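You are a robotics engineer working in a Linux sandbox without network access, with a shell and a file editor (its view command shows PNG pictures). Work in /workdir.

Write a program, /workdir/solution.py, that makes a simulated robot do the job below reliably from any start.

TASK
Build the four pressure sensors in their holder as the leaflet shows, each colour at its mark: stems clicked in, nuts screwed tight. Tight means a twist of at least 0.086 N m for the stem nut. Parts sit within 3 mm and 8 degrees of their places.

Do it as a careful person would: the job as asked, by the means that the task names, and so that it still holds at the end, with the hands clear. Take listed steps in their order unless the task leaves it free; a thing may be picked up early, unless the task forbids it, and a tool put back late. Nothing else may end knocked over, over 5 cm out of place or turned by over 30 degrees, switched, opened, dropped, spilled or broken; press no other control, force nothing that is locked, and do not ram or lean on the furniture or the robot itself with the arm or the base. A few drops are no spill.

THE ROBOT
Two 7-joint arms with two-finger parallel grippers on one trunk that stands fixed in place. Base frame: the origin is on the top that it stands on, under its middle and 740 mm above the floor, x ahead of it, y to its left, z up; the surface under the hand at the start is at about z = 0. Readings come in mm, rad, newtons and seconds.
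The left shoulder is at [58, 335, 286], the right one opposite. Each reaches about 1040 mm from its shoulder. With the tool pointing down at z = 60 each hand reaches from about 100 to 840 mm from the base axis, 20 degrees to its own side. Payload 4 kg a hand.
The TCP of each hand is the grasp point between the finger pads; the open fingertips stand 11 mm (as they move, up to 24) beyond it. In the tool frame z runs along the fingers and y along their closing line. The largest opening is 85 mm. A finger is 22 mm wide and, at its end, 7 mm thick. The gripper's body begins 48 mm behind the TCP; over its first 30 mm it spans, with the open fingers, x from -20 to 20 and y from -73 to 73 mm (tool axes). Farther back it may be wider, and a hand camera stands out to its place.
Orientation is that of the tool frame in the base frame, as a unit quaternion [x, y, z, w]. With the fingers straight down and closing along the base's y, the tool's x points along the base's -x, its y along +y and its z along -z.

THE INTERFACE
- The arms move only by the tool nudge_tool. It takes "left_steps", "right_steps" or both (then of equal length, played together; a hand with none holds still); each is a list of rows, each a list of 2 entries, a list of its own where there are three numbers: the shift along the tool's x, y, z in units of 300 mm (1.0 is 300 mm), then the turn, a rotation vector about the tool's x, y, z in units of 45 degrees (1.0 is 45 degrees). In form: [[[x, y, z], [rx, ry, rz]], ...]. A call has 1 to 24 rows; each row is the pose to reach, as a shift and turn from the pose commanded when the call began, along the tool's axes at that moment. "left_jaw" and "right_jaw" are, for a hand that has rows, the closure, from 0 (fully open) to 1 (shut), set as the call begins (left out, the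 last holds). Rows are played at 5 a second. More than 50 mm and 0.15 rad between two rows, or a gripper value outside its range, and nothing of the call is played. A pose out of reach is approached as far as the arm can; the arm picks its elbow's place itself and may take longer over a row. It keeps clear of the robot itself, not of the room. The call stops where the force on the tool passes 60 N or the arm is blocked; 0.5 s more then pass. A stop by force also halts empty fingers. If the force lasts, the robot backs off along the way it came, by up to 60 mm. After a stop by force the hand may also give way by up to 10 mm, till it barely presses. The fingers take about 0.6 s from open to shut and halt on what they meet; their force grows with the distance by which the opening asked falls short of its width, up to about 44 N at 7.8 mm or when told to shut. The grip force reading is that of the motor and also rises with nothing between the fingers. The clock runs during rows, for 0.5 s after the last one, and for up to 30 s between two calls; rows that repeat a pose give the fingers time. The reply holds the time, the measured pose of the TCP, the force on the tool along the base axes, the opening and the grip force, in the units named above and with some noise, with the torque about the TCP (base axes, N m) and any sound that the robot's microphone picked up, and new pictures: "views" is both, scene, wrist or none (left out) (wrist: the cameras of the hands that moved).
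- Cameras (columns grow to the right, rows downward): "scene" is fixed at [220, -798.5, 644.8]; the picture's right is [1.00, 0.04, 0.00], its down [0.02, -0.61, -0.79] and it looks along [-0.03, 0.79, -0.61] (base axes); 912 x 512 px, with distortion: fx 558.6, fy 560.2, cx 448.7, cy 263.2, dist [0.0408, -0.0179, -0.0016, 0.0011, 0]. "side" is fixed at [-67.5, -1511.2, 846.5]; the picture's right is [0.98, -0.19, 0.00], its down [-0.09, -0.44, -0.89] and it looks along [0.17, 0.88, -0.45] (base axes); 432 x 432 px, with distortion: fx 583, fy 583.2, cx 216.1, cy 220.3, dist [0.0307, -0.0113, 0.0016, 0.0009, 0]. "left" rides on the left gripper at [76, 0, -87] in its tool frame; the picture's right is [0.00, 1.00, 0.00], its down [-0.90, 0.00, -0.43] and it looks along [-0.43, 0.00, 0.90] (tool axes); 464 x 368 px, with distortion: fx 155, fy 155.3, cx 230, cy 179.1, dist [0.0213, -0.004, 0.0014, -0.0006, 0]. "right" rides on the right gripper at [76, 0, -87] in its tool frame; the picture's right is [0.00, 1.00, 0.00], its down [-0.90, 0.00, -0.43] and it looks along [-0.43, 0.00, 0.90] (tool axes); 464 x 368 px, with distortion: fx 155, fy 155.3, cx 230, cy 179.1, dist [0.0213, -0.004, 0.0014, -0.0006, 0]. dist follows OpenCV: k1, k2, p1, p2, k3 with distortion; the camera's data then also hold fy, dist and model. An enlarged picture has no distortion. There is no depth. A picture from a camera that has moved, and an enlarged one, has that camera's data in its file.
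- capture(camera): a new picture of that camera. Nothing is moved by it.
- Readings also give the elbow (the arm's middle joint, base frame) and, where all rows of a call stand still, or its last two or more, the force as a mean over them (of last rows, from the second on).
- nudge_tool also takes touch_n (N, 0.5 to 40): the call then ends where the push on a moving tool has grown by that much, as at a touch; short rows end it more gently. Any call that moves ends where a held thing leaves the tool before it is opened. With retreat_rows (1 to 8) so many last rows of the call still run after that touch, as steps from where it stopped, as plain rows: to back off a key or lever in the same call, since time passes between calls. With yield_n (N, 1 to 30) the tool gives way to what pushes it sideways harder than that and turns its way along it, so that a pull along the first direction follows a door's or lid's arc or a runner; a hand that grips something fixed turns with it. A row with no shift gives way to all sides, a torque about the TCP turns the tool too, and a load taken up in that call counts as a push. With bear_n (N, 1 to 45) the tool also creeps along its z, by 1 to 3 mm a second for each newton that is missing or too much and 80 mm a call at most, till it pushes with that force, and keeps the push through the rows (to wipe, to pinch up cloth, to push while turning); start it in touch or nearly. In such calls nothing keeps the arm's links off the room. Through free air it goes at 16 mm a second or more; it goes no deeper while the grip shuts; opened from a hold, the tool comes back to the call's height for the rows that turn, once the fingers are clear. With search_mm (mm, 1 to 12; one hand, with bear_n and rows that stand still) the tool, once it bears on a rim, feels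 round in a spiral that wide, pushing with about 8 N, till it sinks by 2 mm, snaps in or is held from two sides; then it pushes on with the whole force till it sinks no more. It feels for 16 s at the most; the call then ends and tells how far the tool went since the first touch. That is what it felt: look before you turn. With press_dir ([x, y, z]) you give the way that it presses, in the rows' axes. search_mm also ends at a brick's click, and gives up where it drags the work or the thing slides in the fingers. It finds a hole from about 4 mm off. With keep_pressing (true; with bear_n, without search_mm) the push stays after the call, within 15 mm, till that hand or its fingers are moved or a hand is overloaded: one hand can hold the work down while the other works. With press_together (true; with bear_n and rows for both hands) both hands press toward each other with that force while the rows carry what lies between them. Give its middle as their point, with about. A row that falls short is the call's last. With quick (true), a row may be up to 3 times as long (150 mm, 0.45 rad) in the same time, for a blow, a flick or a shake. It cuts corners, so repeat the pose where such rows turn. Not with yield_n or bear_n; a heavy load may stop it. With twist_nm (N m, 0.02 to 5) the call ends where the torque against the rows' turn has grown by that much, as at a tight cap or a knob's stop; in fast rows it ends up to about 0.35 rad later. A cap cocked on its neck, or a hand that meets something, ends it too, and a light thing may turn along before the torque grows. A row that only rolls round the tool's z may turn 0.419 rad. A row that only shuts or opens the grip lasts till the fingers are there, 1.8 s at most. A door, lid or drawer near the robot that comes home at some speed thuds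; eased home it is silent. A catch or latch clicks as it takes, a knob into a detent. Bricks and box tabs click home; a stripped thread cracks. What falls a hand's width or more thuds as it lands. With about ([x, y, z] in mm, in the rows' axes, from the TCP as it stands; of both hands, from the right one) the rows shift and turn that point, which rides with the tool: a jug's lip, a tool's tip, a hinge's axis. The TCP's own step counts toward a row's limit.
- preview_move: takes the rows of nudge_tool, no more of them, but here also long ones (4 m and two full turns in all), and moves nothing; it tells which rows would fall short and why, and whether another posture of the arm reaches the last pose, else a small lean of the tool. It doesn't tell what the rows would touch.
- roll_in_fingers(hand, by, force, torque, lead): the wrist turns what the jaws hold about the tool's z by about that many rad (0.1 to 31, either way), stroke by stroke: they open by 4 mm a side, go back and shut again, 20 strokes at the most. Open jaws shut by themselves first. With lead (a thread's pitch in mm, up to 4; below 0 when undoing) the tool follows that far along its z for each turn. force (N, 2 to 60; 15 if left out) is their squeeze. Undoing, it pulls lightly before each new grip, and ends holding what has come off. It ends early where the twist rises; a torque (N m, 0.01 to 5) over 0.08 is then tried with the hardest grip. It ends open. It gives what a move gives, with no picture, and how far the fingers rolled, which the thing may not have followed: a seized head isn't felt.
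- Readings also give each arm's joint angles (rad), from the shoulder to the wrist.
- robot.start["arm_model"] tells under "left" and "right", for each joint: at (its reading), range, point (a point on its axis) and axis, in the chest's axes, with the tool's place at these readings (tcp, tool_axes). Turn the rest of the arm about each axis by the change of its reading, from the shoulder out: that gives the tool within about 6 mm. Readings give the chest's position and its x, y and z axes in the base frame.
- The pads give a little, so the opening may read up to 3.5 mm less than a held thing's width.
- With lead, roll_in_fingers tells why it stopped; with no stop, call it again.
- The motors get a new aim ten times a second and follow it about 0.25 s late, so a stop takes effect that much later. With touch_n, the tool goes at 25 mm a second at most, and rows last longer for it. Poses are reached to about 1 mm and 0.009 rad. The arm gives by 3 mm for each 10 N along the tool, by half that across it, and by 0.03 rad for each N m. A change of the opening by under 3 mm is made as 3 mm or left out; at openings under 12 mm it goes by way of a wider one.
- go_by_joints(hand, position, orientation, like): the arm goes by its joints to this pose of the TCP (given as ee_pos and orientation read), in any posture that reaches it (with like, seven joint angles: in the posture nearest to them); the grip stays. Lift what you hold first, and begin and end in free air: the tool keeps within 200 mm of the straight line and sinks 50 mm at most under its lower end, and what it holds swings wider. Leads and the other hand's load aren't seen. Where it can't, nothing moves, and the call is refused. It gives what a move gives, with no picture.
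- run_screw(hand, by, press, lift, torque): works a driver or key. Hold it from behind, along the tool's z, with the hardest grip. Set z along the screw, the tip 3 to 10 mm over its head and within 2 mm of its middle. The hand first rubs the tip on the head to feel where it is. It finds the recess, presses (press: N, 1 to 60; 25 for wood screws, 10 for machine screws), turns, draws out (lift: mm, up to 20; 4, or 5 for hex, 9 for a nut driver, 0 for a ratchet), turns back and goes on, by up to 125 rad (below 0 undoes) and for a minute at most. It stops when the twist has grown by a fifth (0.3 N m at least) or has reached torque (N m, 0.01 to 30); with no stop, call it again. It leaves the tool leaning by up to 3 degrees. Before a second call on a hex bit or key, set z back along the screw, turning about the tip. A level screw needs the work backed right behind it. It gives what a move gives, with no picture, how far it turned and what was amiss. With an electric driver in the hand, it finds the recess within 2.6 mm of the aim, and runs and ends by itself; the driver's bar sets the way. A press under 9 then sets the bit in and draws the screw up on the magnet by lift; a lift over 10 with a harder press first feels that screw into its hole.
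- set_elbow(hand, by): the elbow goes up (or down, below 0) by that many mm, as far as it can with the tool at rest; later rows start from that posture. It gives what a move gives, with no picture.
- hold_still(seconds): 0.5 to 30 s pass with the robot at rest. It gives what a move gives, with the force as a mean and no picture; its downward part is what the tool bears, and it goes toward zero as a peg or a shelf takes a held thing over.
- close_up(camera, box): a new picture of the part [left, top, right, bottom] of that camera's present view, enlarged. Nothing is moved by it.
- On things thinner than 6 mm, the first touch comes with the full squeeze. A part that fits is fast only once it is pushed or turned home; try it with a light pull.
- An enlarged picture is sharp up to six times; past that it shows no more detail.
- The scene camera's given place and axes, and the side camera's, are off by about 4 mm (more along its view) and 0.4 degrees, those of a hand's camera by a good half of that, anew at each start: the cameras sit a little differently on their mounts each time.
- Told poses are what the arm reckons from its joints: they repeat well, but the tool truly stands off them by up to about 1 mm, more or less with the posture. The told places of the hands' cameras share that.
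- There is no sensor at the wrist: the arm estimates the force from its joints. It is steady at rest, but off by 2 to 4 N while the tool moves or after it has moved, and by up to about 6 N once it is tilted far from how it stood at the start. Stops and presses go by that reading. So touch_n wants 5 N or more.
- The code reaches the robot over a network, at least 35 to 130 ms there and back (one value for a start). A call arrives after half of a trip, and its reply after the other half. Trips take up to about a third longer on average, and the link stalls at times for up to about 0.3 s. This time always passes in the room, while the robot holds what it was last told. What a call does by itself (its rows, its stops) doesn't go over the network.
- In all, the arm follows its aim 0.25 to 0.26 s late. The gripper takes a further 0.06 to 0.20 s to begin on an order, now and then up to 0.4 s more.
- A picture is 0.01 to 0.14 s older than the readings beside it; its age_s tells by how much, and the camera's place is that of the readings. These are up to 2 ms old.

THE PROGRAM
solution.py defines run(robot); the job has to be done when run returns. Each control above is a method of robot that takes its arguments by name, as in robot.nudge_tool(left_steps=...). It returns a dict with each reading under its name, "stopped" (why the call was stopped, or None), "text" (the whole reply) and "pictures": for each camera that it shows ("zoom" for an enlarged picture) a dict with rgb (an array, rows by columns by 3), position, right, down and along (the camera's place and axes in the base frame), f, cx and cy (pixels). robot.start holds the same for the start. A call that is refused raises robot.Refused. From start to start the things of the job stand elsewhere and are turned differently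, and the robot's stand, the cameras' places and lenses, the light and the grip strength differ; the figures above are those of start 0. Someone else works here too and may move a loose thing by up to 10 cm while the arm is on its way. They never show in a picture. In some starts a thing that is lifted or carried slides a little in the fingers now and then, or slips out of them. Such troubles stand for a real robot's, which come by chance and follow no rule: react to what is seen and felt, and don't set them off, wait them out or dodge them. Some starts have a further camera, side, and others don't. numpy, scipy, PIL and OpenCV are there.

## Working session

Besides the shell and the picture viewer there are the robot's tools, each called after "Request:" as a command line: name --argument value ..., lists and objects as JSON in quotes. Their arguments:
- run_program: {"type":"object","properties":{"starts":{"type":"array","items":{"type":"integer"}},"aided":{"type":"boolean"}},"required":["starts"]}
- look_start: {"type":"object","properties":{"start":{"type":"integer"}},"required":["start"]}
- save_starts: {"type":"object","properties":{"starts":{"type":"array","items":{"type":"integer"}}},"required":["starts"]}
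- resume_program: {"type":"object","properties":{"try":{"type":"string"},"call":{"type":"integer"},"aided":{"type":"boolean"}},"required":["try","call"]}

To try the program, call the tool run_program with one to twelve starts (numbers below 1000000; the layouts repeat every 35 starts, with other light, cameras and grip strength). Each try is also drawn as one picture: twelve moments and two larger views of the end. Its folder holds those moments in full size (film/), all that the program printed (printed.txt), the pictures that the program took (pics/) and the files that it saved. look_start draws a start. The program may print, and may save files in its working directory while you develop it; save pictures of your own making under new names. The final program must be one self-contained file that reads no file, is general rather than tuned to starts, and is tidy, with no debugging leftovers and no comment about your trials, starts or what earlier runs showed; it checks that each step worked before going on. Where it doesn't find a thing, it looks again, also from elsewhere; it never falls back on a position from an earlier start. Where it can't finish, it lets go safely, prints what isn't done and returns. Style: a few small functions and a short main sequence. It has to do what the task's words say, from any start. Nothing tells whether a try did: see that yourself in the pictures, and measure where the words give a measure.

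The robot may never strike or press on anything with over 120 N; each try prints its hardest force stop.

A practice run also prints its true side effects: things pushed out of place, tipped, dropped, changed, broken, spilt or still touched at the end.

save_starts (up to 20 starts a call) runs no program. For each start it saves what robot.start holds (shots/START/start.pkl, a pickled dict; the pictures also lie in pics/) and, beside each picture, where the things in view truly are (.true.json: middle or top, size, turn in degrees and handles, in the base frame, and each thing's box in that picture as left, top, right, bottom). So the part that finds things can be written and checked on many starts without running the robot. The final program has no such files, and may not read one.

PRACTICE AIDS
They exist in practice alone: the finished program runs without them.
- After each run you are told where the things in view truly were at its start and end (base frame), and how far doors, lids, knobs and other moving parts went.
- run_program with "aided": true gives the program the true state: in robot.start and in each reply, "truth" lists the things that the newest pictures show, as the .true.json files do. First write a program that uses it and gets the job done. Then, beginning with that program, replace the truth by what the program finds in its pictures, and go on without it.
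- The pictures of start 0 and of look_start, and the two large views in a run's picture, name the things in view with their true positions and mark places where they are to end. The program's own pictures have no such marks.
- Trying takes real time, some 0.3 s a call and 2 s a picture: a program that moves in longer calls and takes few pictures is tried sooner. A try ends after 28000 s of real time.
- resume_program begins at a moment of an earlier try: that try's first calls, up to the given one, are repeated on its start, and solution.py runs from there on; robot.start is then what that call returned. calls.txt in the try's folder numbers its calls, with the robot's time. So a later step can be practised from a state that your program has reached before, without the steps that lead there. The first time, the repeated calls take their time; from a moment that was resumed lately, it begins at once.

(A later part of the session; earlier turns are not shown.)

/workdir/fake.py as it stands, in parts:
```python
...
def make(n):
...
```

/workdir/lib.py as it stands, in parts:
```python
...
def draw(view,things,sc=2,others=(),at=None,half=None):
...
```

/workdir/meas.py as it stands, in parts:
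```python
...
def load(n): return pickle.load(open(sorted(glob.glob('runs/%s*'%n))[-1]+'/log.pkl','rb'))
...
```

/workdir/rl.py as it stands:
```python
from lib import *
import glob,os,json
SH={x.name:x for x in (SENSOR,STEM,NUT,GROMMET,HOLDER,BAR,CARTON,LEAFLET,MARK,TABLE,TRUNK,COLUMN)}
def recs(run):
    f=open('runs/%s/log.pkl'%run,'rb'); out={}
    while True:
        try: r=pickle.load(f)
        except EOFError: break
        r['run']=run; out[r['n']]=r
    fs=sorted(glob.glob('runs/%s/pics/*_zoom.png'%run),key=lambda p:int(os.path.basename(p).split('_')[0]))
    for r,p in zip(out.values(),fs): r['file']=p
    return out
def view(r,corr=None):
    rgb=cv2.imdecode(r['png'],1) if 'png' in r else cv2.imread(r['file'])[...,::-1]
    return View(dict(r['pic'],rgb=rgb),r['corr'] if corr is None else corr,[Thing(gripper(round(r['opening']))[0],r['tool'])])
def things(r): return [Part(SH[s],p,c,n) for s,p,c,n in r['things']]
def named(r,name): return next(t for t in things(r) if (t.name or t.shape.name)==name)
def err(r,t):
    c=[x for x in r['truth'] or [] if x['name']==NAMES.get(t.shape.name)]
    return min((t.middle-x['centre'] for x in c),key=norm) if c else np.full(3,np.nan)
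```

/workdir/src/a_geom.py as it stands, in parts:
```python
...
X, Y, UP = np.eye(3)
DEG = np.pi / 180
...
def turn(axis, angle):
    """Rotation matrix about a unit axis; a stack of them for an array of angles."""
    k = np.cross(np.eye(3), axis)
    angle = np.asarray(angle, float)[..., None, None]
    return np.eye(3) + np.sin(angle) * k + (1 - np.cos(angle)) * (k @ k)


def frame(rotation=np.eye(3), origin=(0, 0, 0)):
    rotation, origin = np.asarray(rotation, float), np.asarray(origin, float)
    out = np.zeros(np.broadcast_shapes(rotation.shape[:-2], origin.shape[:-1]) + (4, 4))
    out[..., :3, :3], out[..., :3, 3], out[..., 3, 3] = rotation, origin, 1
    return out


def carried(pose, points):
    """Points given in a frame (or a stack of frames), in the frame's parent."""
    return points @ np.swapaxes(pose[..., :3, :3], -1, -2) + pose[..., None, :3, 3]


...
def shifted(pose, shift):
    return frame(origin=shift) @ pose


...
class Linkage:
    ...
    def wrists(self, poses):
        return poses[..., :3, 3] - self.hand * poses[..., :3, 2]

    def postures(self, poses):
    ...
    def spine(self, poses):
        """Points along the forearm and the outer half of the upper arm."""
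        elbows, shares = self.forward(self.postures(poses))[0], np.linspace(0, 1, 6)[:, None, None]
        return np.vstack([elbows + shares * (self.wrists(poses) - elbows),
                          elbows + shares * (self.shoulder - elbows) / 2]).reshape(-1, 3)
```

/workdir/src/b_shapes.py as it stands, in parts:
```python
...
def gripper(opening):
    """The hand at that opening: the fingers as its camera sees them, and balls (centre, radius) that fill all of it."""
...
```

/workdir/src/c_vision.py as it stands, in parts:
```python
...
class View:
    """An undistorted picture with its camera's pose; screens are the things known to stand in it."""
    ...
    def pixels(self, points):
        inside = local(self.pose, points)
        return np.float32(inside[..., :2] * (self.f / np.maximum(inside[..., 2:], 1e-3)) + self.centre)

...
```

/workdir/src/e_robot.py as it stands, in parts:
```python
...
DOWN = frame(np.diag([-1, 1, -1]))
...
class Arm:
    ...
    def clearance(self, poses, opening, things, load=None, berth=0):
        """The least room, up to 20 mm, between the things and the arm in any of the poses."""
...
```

View /workdir/tmp/m1.png

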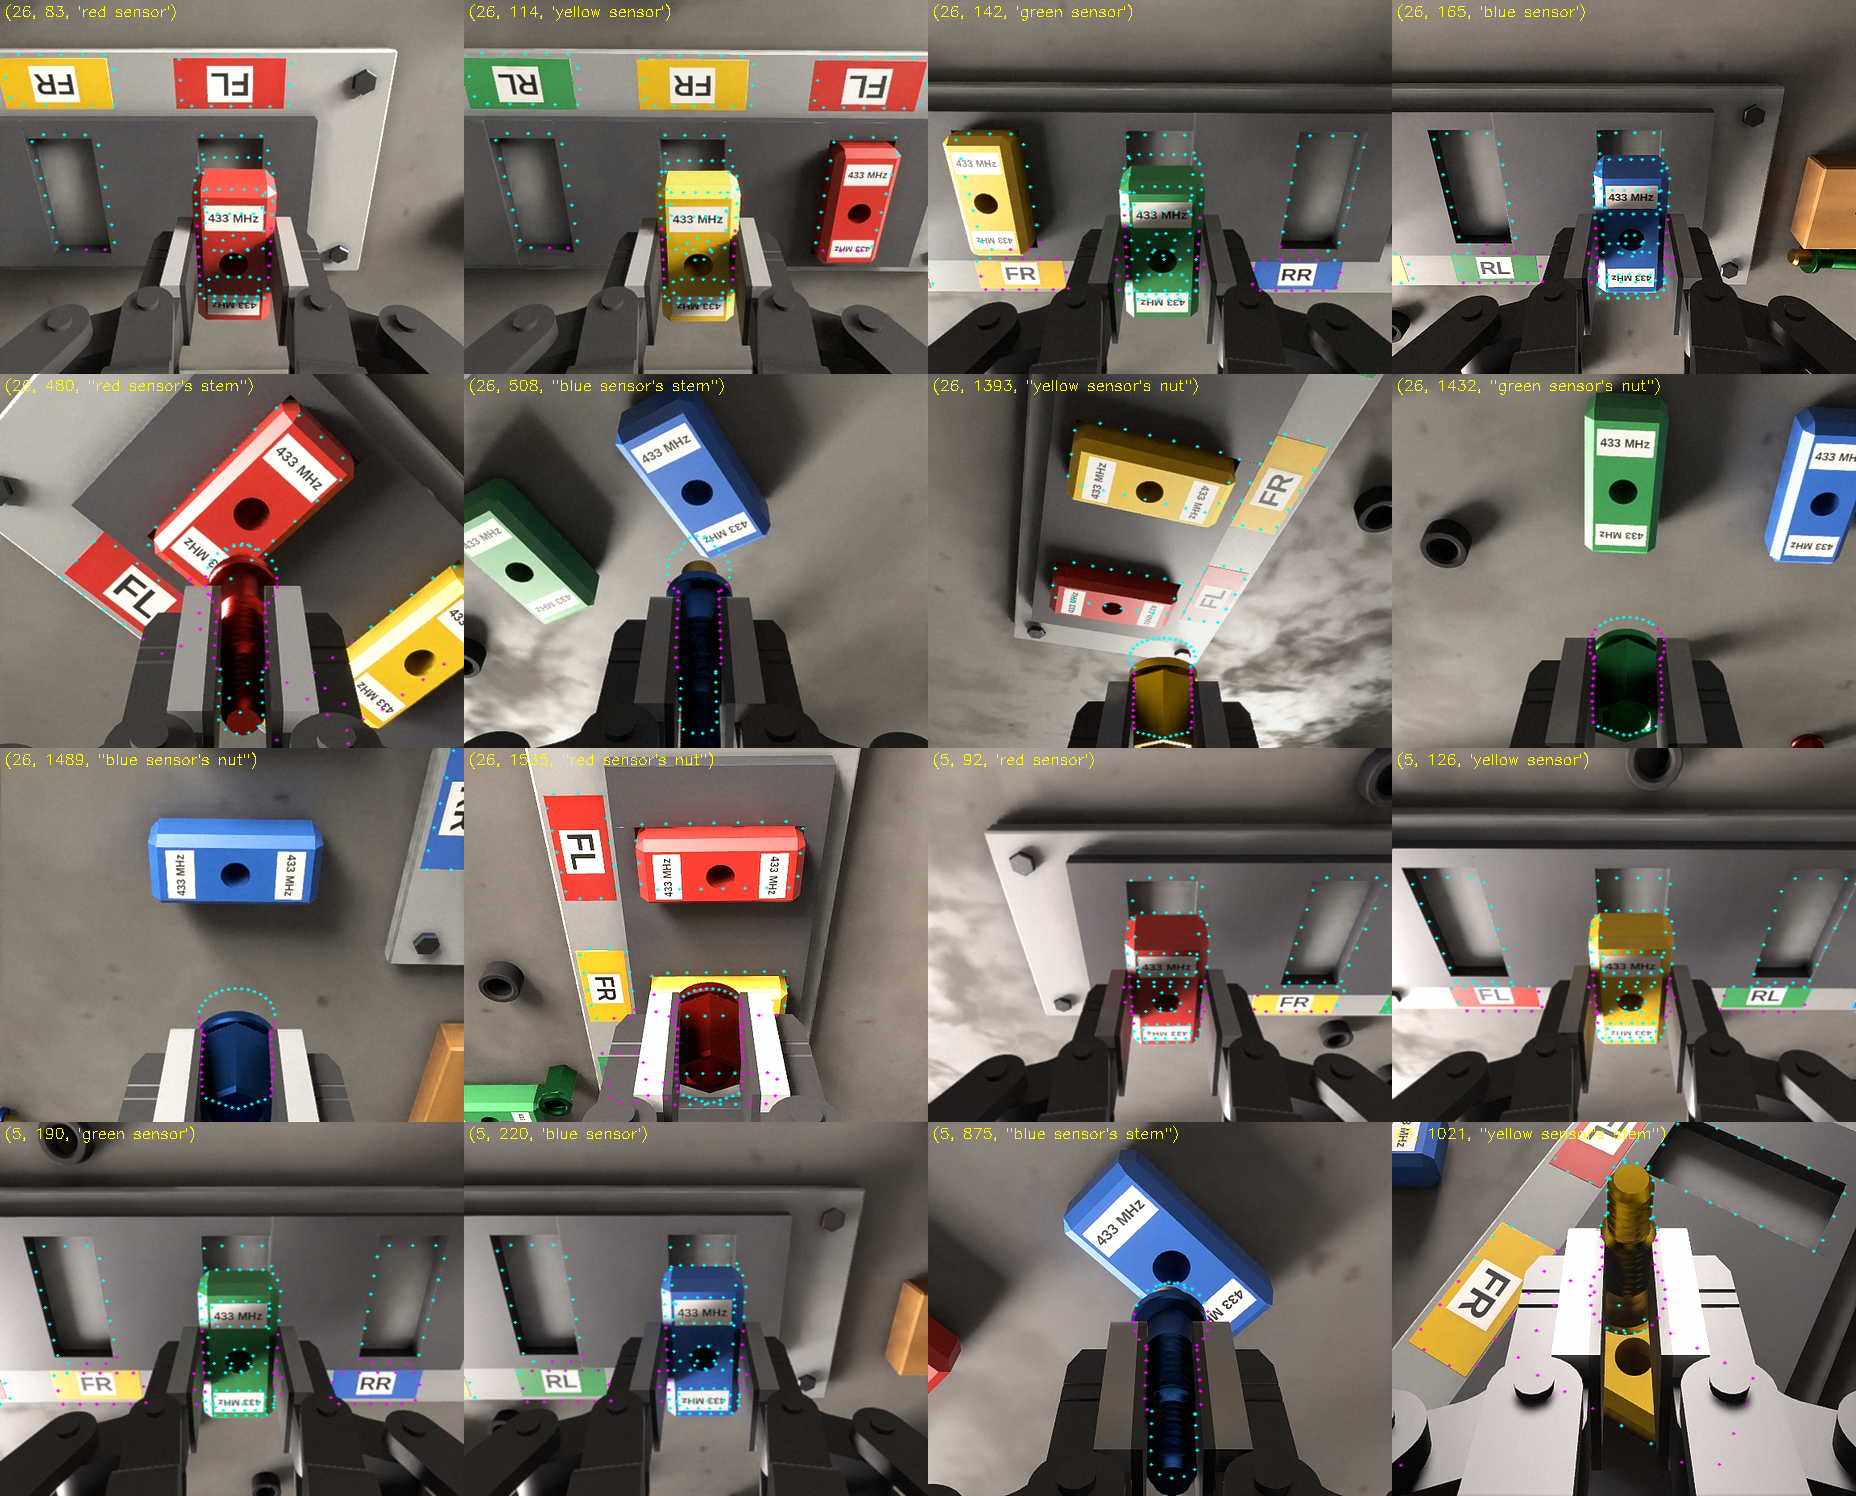

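```bash
cd /workdir; for s in 26 5 10; do sed -e "s/\(left\|right\) joints allow[^]]*\]//" runs/016_start$s/printed.txt > runs/016_start$s/log.txt; done; grep -n "leant\|something outside" runs/016_*/log.txt | cut -c1-200; for s in 26 5 10; do echo == $s; grep -m1 -B14 "joint 1 at its end" runs/016_start$s/log.txt | cut -c1-170; done; echo; grep -m1 -B12 "something outside" runs/016_start26/log.txt | cut -c1-170;  grep -h -m1 -B8 "leant" runs/016_start*/log.txt | cut -c1-170
```

```text
runs/016_start26/log.txt:810: 525  767.1     . nudge l 8 {'bear_n': 45} [ 262.7 -225.7   91.8] F [ 0.1  1.8 -0.2] Tz -0.14 o0.0 g28  | stops so far: 1 | stopped in row 8 (left hand): the arm was block
runs/016_start5/log.txt:1810:1211 1830.8     . nudge r 10 {'touch_n': 6} [409.9  76.9  61.4] F [-1.4  0.8  0.5] Tz -0.07 o9.5 g41  | the right wrist leant on something, up to 4 N | stopped in row 7 (r
runs/016_start5/log.txt:1829:1227 1851.3     . nudge r 10 {'touch_n': 6} [415.7  71.5  60.6] F [-3.3  1.1  0.1] Tz -0.20 o9.5 g41  | the right wrist leant on something, up to 8 N | stopped in row 8 (r
== 26
1449 1777.0       . preview right hand would fall short: row 21, 22, 23, 24 (row 21: joint 6, 7 at its end (1 is at the shoulder); short by 10.0 mm and 2.164 rad; another
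1450 1777.0       . preview left hand would fall short: row 13, 14, 15, 16, 17, 18, 19, 20, 21 (row 13: the arm would meet the other arm; short by 32.0 mm and 0.07 rad; n
1451 1777.0       . preview left hand would fall short: row 12, 13, 14, 15, 16, 17, 18, 19, 20, 21 (row 12: the arm would meet the other arm; short by 17.0 mm and 0.035 r
1452 1777.0       . preview left hand would fall short: row 12, 13, 14, 15, 16, 17, 18, 19, 20, 21, 22, 23 (row 12: the arm would meet the other arm; short by 14.0 mm and
1453 1777.0       . preview right hand would fall short: row 21, 22, 23, 24 (row 21: joint 6, 7 at its end (1 is at the shoulder); short by 6.0 mm and 2.164 rad; another 
1454 1777.0       . preview right hand would fall short: row 21, 22, 23, 24 (row 21: joint 6, 7 at its end (1 is at the shoulder); short by 7.0 mm and 2.164 rad; another 
1455 1777.0       . preview right hand would fall short: row 21, 22, 23, 24 (row 21: joint 6, 7 at its end (1 is at the shoulder); short by 10.0 mm and 2.164 rad; another
1456 1777.0       . preview left hand would fall short: row 14, 15, 16, 17, 18, 19, 20, 21 (row 14: the arm would meet the other arm; short by 32.0 mm and 0.017 rad; no c
1457 1777.0       . preview left hand would fall short: row 13, 14, 15, 16, 17, 18, 19, 20, 21 (row 13: the arm would meet the other arm; short by 18.0 mm and 0.017 rad; 
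1458 1777.0       . preview left hand would fall short: row 13, 14, 15, 16, 17, 18, 19, 20, 21, 22, 23 (row 13: the arm would meet the other arm; short by 15.0 mm and 0.0
1459 1777.0       . preview right hand would fall short: row 21, 22, 23, 24 (row 21: joint 6, 7 at its end (1 is at the shoulder); short by 6.0 mm and 2.164 rad; another 
1460 1777.0       . preview right hand would fall short: row 21, 22, 23, 24 (row 21: joint 6, 7 at its end (1 is at the shoulder); short by 7.0 mm and 2.164 rad; another 
1461 1777.0       . preview right hand would fall short: row 21, 22, 23, 24 (row 21: joint 6, 7 at its end (1 is at the shoulder); short by 10.0 mm and 2.164 rad; another
1462 1777.0       . preview left hand would fall short: row 15, 16, 17, 18, 19, 20, 21, 22, 23, 24 (row 15: the arm would meet the other arm; short by 33.0 mm and 0.14 ra
1463 1777.0       . preview left hand would fall short: row 14, 15, 16, 17, 18, 19, 20, 21, 22, 23, 24 (row 14: joint 1 at its end (1 is at the shoulder); short by 31.0 m
== 5
 970 1428.3       . nudge l 4  [261.8 128.1  93.4] F [-1.  -1.4  1.9] Tz -0.02 o0.0 g33 
 971 1429.7       . nudge l 4  [262.  128.2  93.6] F [ 0.4 -1.1  1.4] Tz -0.06 o0.0 g33 
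 972 1431.0       . nudge l 4  [261.4 127.9  92.4] F [ 0.3 -0.5  1.2] Tz -0.03 o0.0 g33 
 972 1431.0     < stand_over blue sensor's stem left,[261.7 127.9  86. ]  
 972 1431.0       tilt 0 q [ 3.07 -0.59  2.04  2.35  0.88  0.71 -0.92]
 973 1432.7     . nudge l 7 {'touch_n': 6} [261.4 127.3  85.9] F [-1.1 -1.   1.7] Tz 0.03 o0.0 g31  | stopped in row 5 (left hand): the force on the tool changed by as mu
 974 1434.8     . nudge l 8 {'bear_n': 25} [261.5 127.1  85.8] F [-2.2  0.6 23.4] Tz 0.02 o0.0 g31 
 975 1437.0     . nudge l 8 {'bear_n': 45} [261.5 126.8  85.7] F [-3.3  3.  42.2] Tz 0.04 o0.0 g31 
 976 1438.5     . nudge l 5  [261.5 127.5  97.4] F [-0.5 -1.7 -1.2] Tz -0.07 o0.0 g33 
 976 1438.5     TROUBLE the left arm fell short (out of reach)
 976 1438.5   TROUBLE the left arm fell short (out of reach)
blue sensor's stem: the left arm fell short (out of reach)
 976 1438.5 > build_in red sensor's stem
 976 1438.5   > inspect red sensor's stem
 977 1438.5     . preview left hand would fall short: row 4, 5, 6, 7, 8, 9, 10, 11, 12, 13 (row 4: joint 1 at its end (1 is at the shoulder); short by 9.0 mm and 0.017 ra
== 10
 439  396.9     . nudge r 15  [ 208.4 -444.7  349.6] F [0.4 1.3 0.1] Tz -0.12 o85.1 g0 
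 446  401.1     . nudge r 13  [ 425.4 -445.7  349.6] F [ 1.4  0.9 -0.2] Tz 0.00 o85.1 g0 
 451  401.1     < find_part red sensor 0.21,[234.4  94.4  17. ] [234.4  94.4   8.5] ax[1.   0.01 0.  ] ERR[29.4  2.4 -0.5] 
 451  401.1     < find_part yellow sensor 0.16,[ 396.7 -489.2   44. ] [ 388.2 -488.    44. ] ax[-0.  0. -1.] ERR[   5.2 -323.    24. ] cpu1.5
 451  401.1     < find_part green sensor 0.00, None 
 451  401.1   TROUBLE it is not to be seen
red sensor: it is not to be seen
 451  401.1 > build_in yellow sensor
 451  401.1   > survey 
 453  409.6     . nudge r 24  [ 335.  -327.5  425.7] F [1.4 0.2 1.1] Tz -0.16 o85.1 g0 
 455  415.0     . nudge l 24  [278.3 218.7 349.8] F [ 0.4 -0.3  0.2] Tz 0.04 o36.8 g0 
 456  416.4     . nudge l 4  [278.4 218.7 349.8] F [ 0.4 -0.4  0.1] Tz 0.04 o36.8 g0 
 463  419.7     . nudge l 11  [417.8 176.1 349.7] F [-0.5 -0.2  0.7] Tz -0.04 o36.8 g0 
 470  423.7     . nudge l 14  [334.5 -17.8 350.3] F [-0.2  0.8 -0.7] Tz 0.03 o36.8 g0 
 476  423.7     . preview left hand would fall short: row 3, 4, 5, 6, 7, 8 (row 3: joint 1 at its end (1 is at the shoulder); short by 31.0 mm and 0.07 rad; another postu

 513  744.8     > stand_over blue sensor's stem
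 515  749.1       . nudge r 18  [ 328.6 -334.7  425.8] F [-2.4  0.2 -1.2] Tz -0.19 o20.9 g0 
 517  754.4       . nudge l 23  [ 264.1 -212.   106.5] F [-0.2  0.3 -0.8] Tz -0.02 o36.7 g0 
 518  756.0       . nudge l 3 {'left_jaw': 1.0} [ 264.1 -212.   106.5] F [-0.4  0.5 -1. ] Tz -0.01 o0.0 g28 
 519  756.0       < track blue sensor 0.81 [ 257.2 -206.5   13.1] ax[ 1. -0.  0.] ERR[-0.8  0.5  4.1] 
 520  757.5       . nudge l 4  [ 257.8 -206.6   97.9] F [-0.5  0.2 -1.2] Tz 0.10 o0.0 g28 
 521  758.9       . nudge l 4  [ 256.6 -206.8   97.7] F [0.1 0.2 0.1] Tz 0.10 o0.0 g28 
 522  760.3       . nudge l 4  [ 257.1 -206.1   97.8] F [ 0.   0.2 -0.2] Tz 0.10 o0.0 g28 
 522  760.3     < stand_over blue sensor's stem left,[ 257.2 -206.6   90.6]  
 522  760.3       tilt 0 q [ 1.2   0.81 -0.02  1.32  0.01  1.01 -0.17]
 523  762.1     . nudge l 8 {'touch_n': 6} [ 257.8 -207.    95.2] F [ 1.2 -0.5 -1. ] Tz 0.13 o0.0 g28  | stopped in row 6 (left hand): the force on the tool changed by as
 524  764.4     . nudge l 8 {'bear_n': 25} [ 260.1 -213.4   94.8] F [ 0.8 -0.4 24.9] Tz 0.12 o0.0 g28 
 525  767.1     . nudge l 8 {'bear_n': 45} [ 262.7 -225.7   91.8] F [ 0.1  1.8 -0.2] Tz -0.14 o0.0 g28  | stops so far: 1 | stopped in row 8 (left hand): the arm was bloc
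1204 1821.2     . nudge r 4  [407.9  77.5  69.3] F [-0.7  0.9 -0.6] Tz -0.04 o9.5 g41 
1205 1823.2     . nudge r 10 {'touch_n': 6} [407.8  77.7  61.5] F [-1.1  1.   0.8] Tz -0.01 o9.5 g41  | stopped in row 7 (right hand): the force on the tool changed by as
1206 1824.5     . nudge r 4  [407.4  77.5  81.2] F [-2.1  1.3  0. ] Tz -0.24 o9.5 g41 
1207 1824.5     < track yellow sensor 0.27 [383.3 103.9  16.5] ax[ 1.   -0.01  0.  ] ERR[ 3.3 -1.1 -0.5] 
1207 1824.5     < track_held yellow sensor's stem [380.4 105.4  41.6] [380.3 105.5  68.6] ax[-0.  0.  1.] ERR[-10.7  11.5  -3.4] 
1208 1826.1     . nudge r 4  [409.7  77.6  70.1] F [-2.6  1.5  0.4] Tz -0.13 o9.5 g41 
1209 1827.4     . nudge r 4  [408.6  77.3  68.9] F [-2.1  2.5  0.2] Tz 0.03 o9.5 g41 
1210 1828.8     . nudge r 4  [410.1  76.9  69.3] F [-1.7  2.2  0.1] Tz -0.02 o9.5 g41 
1211 1830.8     . nudge r 10 {'touch_n': 6} [409.9  76.9  61.4] F [-1.4  0.8  0.5] Tz -0.07 o9.5 g41  | the right wrist leant on something, up to 4 N | stopped in row 7 (
```

```bash
cd /workdir; grep -B40 -m1 leant runs/016_start5/log.txt | grep "tilt" | cut -c1-170; grep -h "tilt" runs/016_start*/log.txt | awk '{$1="";$2="";print}' | awk 'NR%6==0' | head -30; cat > tmp/a.py <<'E'
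from rl import *
from fake import make
c=make(5); a=c.arms[0]; L=a.links; print(L.shoulder,L.upper,L.fore,L.hand)
m=c.robot.start['arm_model']['left']; print(np.array(m['range']).T)
print('park',L.postures(frame(turn(UP,np.pi),L.shoulder+[270,0,140])@DOWN))
for z in (0,120,250,350,430):
    print(z,[ (r,L.postures(shifted(DOWN,[58+r,335,z]))[[1,2,4]]) for r in (150,250,350,450)])
R=recs('016_start5'); r=R[1207]; S=pickle.load(open('shots/5/start.pkl','rb'))
v=View(S['pictures']['scene']); T=things(r)
print([(t,round(c.arms[1].clearance(r['tool'],10,[t]),1)) for t in T if c.arms[1].clearance(r['tool'],10,[t])<20], np.arccos(-r['tool'][2,2])/DEG, c.arms[1].links.wrists(r['tool']), c.arms[1].links.postures(r['tool']))
im=draw(v,[named(r,'leaflet')],1.5)
for p in np.vstack([carried(r['tool'],gripper(10)[1][:,:3]),c.arms[1].links.spine(r['tool'][None])]): cv2.circle(im,tuple(int(x*1.5) for x in v.pixels(p)),1,(0,0,255),-1)
cv2.imwrite('tmp/m1.png',im)
E
python3 - < tmp/a.py
```

```text
1187 1793.9       tilt 51 q [ 1.17  1.11  0.62  1.43 -1.66  1.29  2.2 ]
1196 1811.9     tilt 45 q [ 0.93  1.07  0.82  1.48 -1.33  1.64 -0.53]
  tilt 0 q [ 1.14 0.65 0.08 1.88 -0.08 0.61 -1.01]
  tilt 0 q [ 1.81 1.24 1.49 1.67 -1.24 1.45 0.36]
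  tilt 1 q [ 0.7 0.8 -0.63 1.7 0.61 0.85 1.55]
  tilt 1 q [ 0.91 0.95 -0.16 1.17 0.15 1.05 0.09]
  tilt 0 q [ 1.22 0.73 0.09 1.6 -0.09 0.82 -1.03]
  tilt 0 q [ 1.21 0.73 0.08 1.6 -0.08 0.81 -1.09]
  tilt 0 q [ 1.21 0.72 0.07 1.61 -0.07 0.81 -1.11]
  tilt 0 q [ 1.2 0.73 0.06 1.6 -0.07 0.81 -1.11]
  tilt 1 q [ 1.2 0.73 0.06 1.6 -0.06 0.82 -1.11]
  tilt 0 q [ 1.2 0.73 0.05 1.6 -0.05 0.82 -1.12]
  tilt 0 q [ 1.2 0.72 0.05 1.61 -0.05 0.81 -1.13]
  tilt 1 q [ 0.24 0.39 0.57 2.26 -0.39 0.56 0.31]
  tilt 28 q [-0.68 0.66 -0.36 2.3 -0.14 0.61 0.03]
  tilt 36 q [ 2.34 -0.86 2.32 2.18 0.34 0.92 -0.78]
  tilt 13 q [-0.01 0.56 0.85 2.33 -0.65 0.77 0.42]
  tilt 15 q [ 1.22 0.59 0.9 2.03 -0.98 0.88 -1.28]
  tilt 15 q [-0.62 0.62 -0.71 2.2 0.39 0.72 -0.9 ]
  tilt 0 q [-0.23 0.55 -0.33 2.08 0.33 0.56 -1.33]
  tilt 15 q [-0.03 0.54 -0.33 2.24 -0.26 0.33 -1.58]
  tilt 0 q [ 0.4 0.69 -0.51 1.86 0.5 0.71 -1.2 ]
  tilt 0 q [ 1.08 0.91 0.16 1.22 -0.14 1.02 -0.9 ]
  tilt 0 q [ 1.36 0.81 0.96 1.9 -0.84 0.91 0.03]
  tilt 1 q [ 0.95 0.63 0.29 1.87 -0.26 0.68 -0.5 ]
  tilt 0 q [ 1.44 1.08 0.99 1.25 -0.89 1.25 -0.45]
  tilt 0 q [ 1.41 0.88 1.09 1.89 -0.94 1. 0.11]
  tilt 0 q [ 1.41 0.88 1.09 1.9 -0.95 1. 0.13]
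  tilt 0 q [ 1.44 1.08 0.98 1.25 -0.88 1.25 -0.46]
  tilt 0 q [ 1.4 0.86 1.06 1.89 -0.92 0.97 0.1 ]
  tilt 0 q [ 1.39 0.85 1.04 1.89 -0.91 0.96 0.08]
  tilt 17 q [ 0.58 1.06 1.17 1.77 -0.77 1.18 0.27]
[ 56.03 333.68 286.  ] 420.84813971975404 314.4695144433177 309.5004038770224
[[-3.05 -2.2  -3.05  0.03 -3.05 -2.04 -3.05]
 [ 3.05  2.2   3.05  2.53  3.05  2.04  3.05]]
park [ 0.   -0.1   1.57  0.    1.67  0.  ]
0 [(150, array([0.75, 2.84, 0.45])), (250, array([0.64, 2.5 , 0.  ])), (350, array([0.68, 2.18, 0.28])), (450, array([0.79, 1.84, 0.51]))]
120 [(150, array([0.01, 2.64, 0.49])), (250, array([0.21, 2.38, 0.55])), (350, array([0.38, 2.09, 0.67])), (450, array([0.55, 1.77, 0.82]))]
250 [(150, array([-0.33,  2.31,  1.16])), (250, array([-0.06,  2.12,  1.09])), (350, array([0.17, 1.87, 1.1 ])), (450, array([0.39, 1.56, 1.19]))]
350 [(150, array([-0.4 ,  2.01,  1.52])), (250, array([-0.14,  1.85,  1.43])), (350, array([0.1 , 1.62, 1.43])), (450, array([0.34, 1.31, 1.49]))]
430 [(150, array([-0.38,  1.75,  1.77])), (250, array([-0.14,  1.6 ,  1.69])), (350, array([0.09, 1.37, 1.68])), (450, array([0.35, 1.04, 1.76]))]
[(dark leaflet, np.float64(-27.0)), (yellow sensor's stem, np.float64(7.0))] 56.98883415338202 [ 588.09 -108.81  249.82] [0.41 1.06 1.38 0.93 1.35 0.67]
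```

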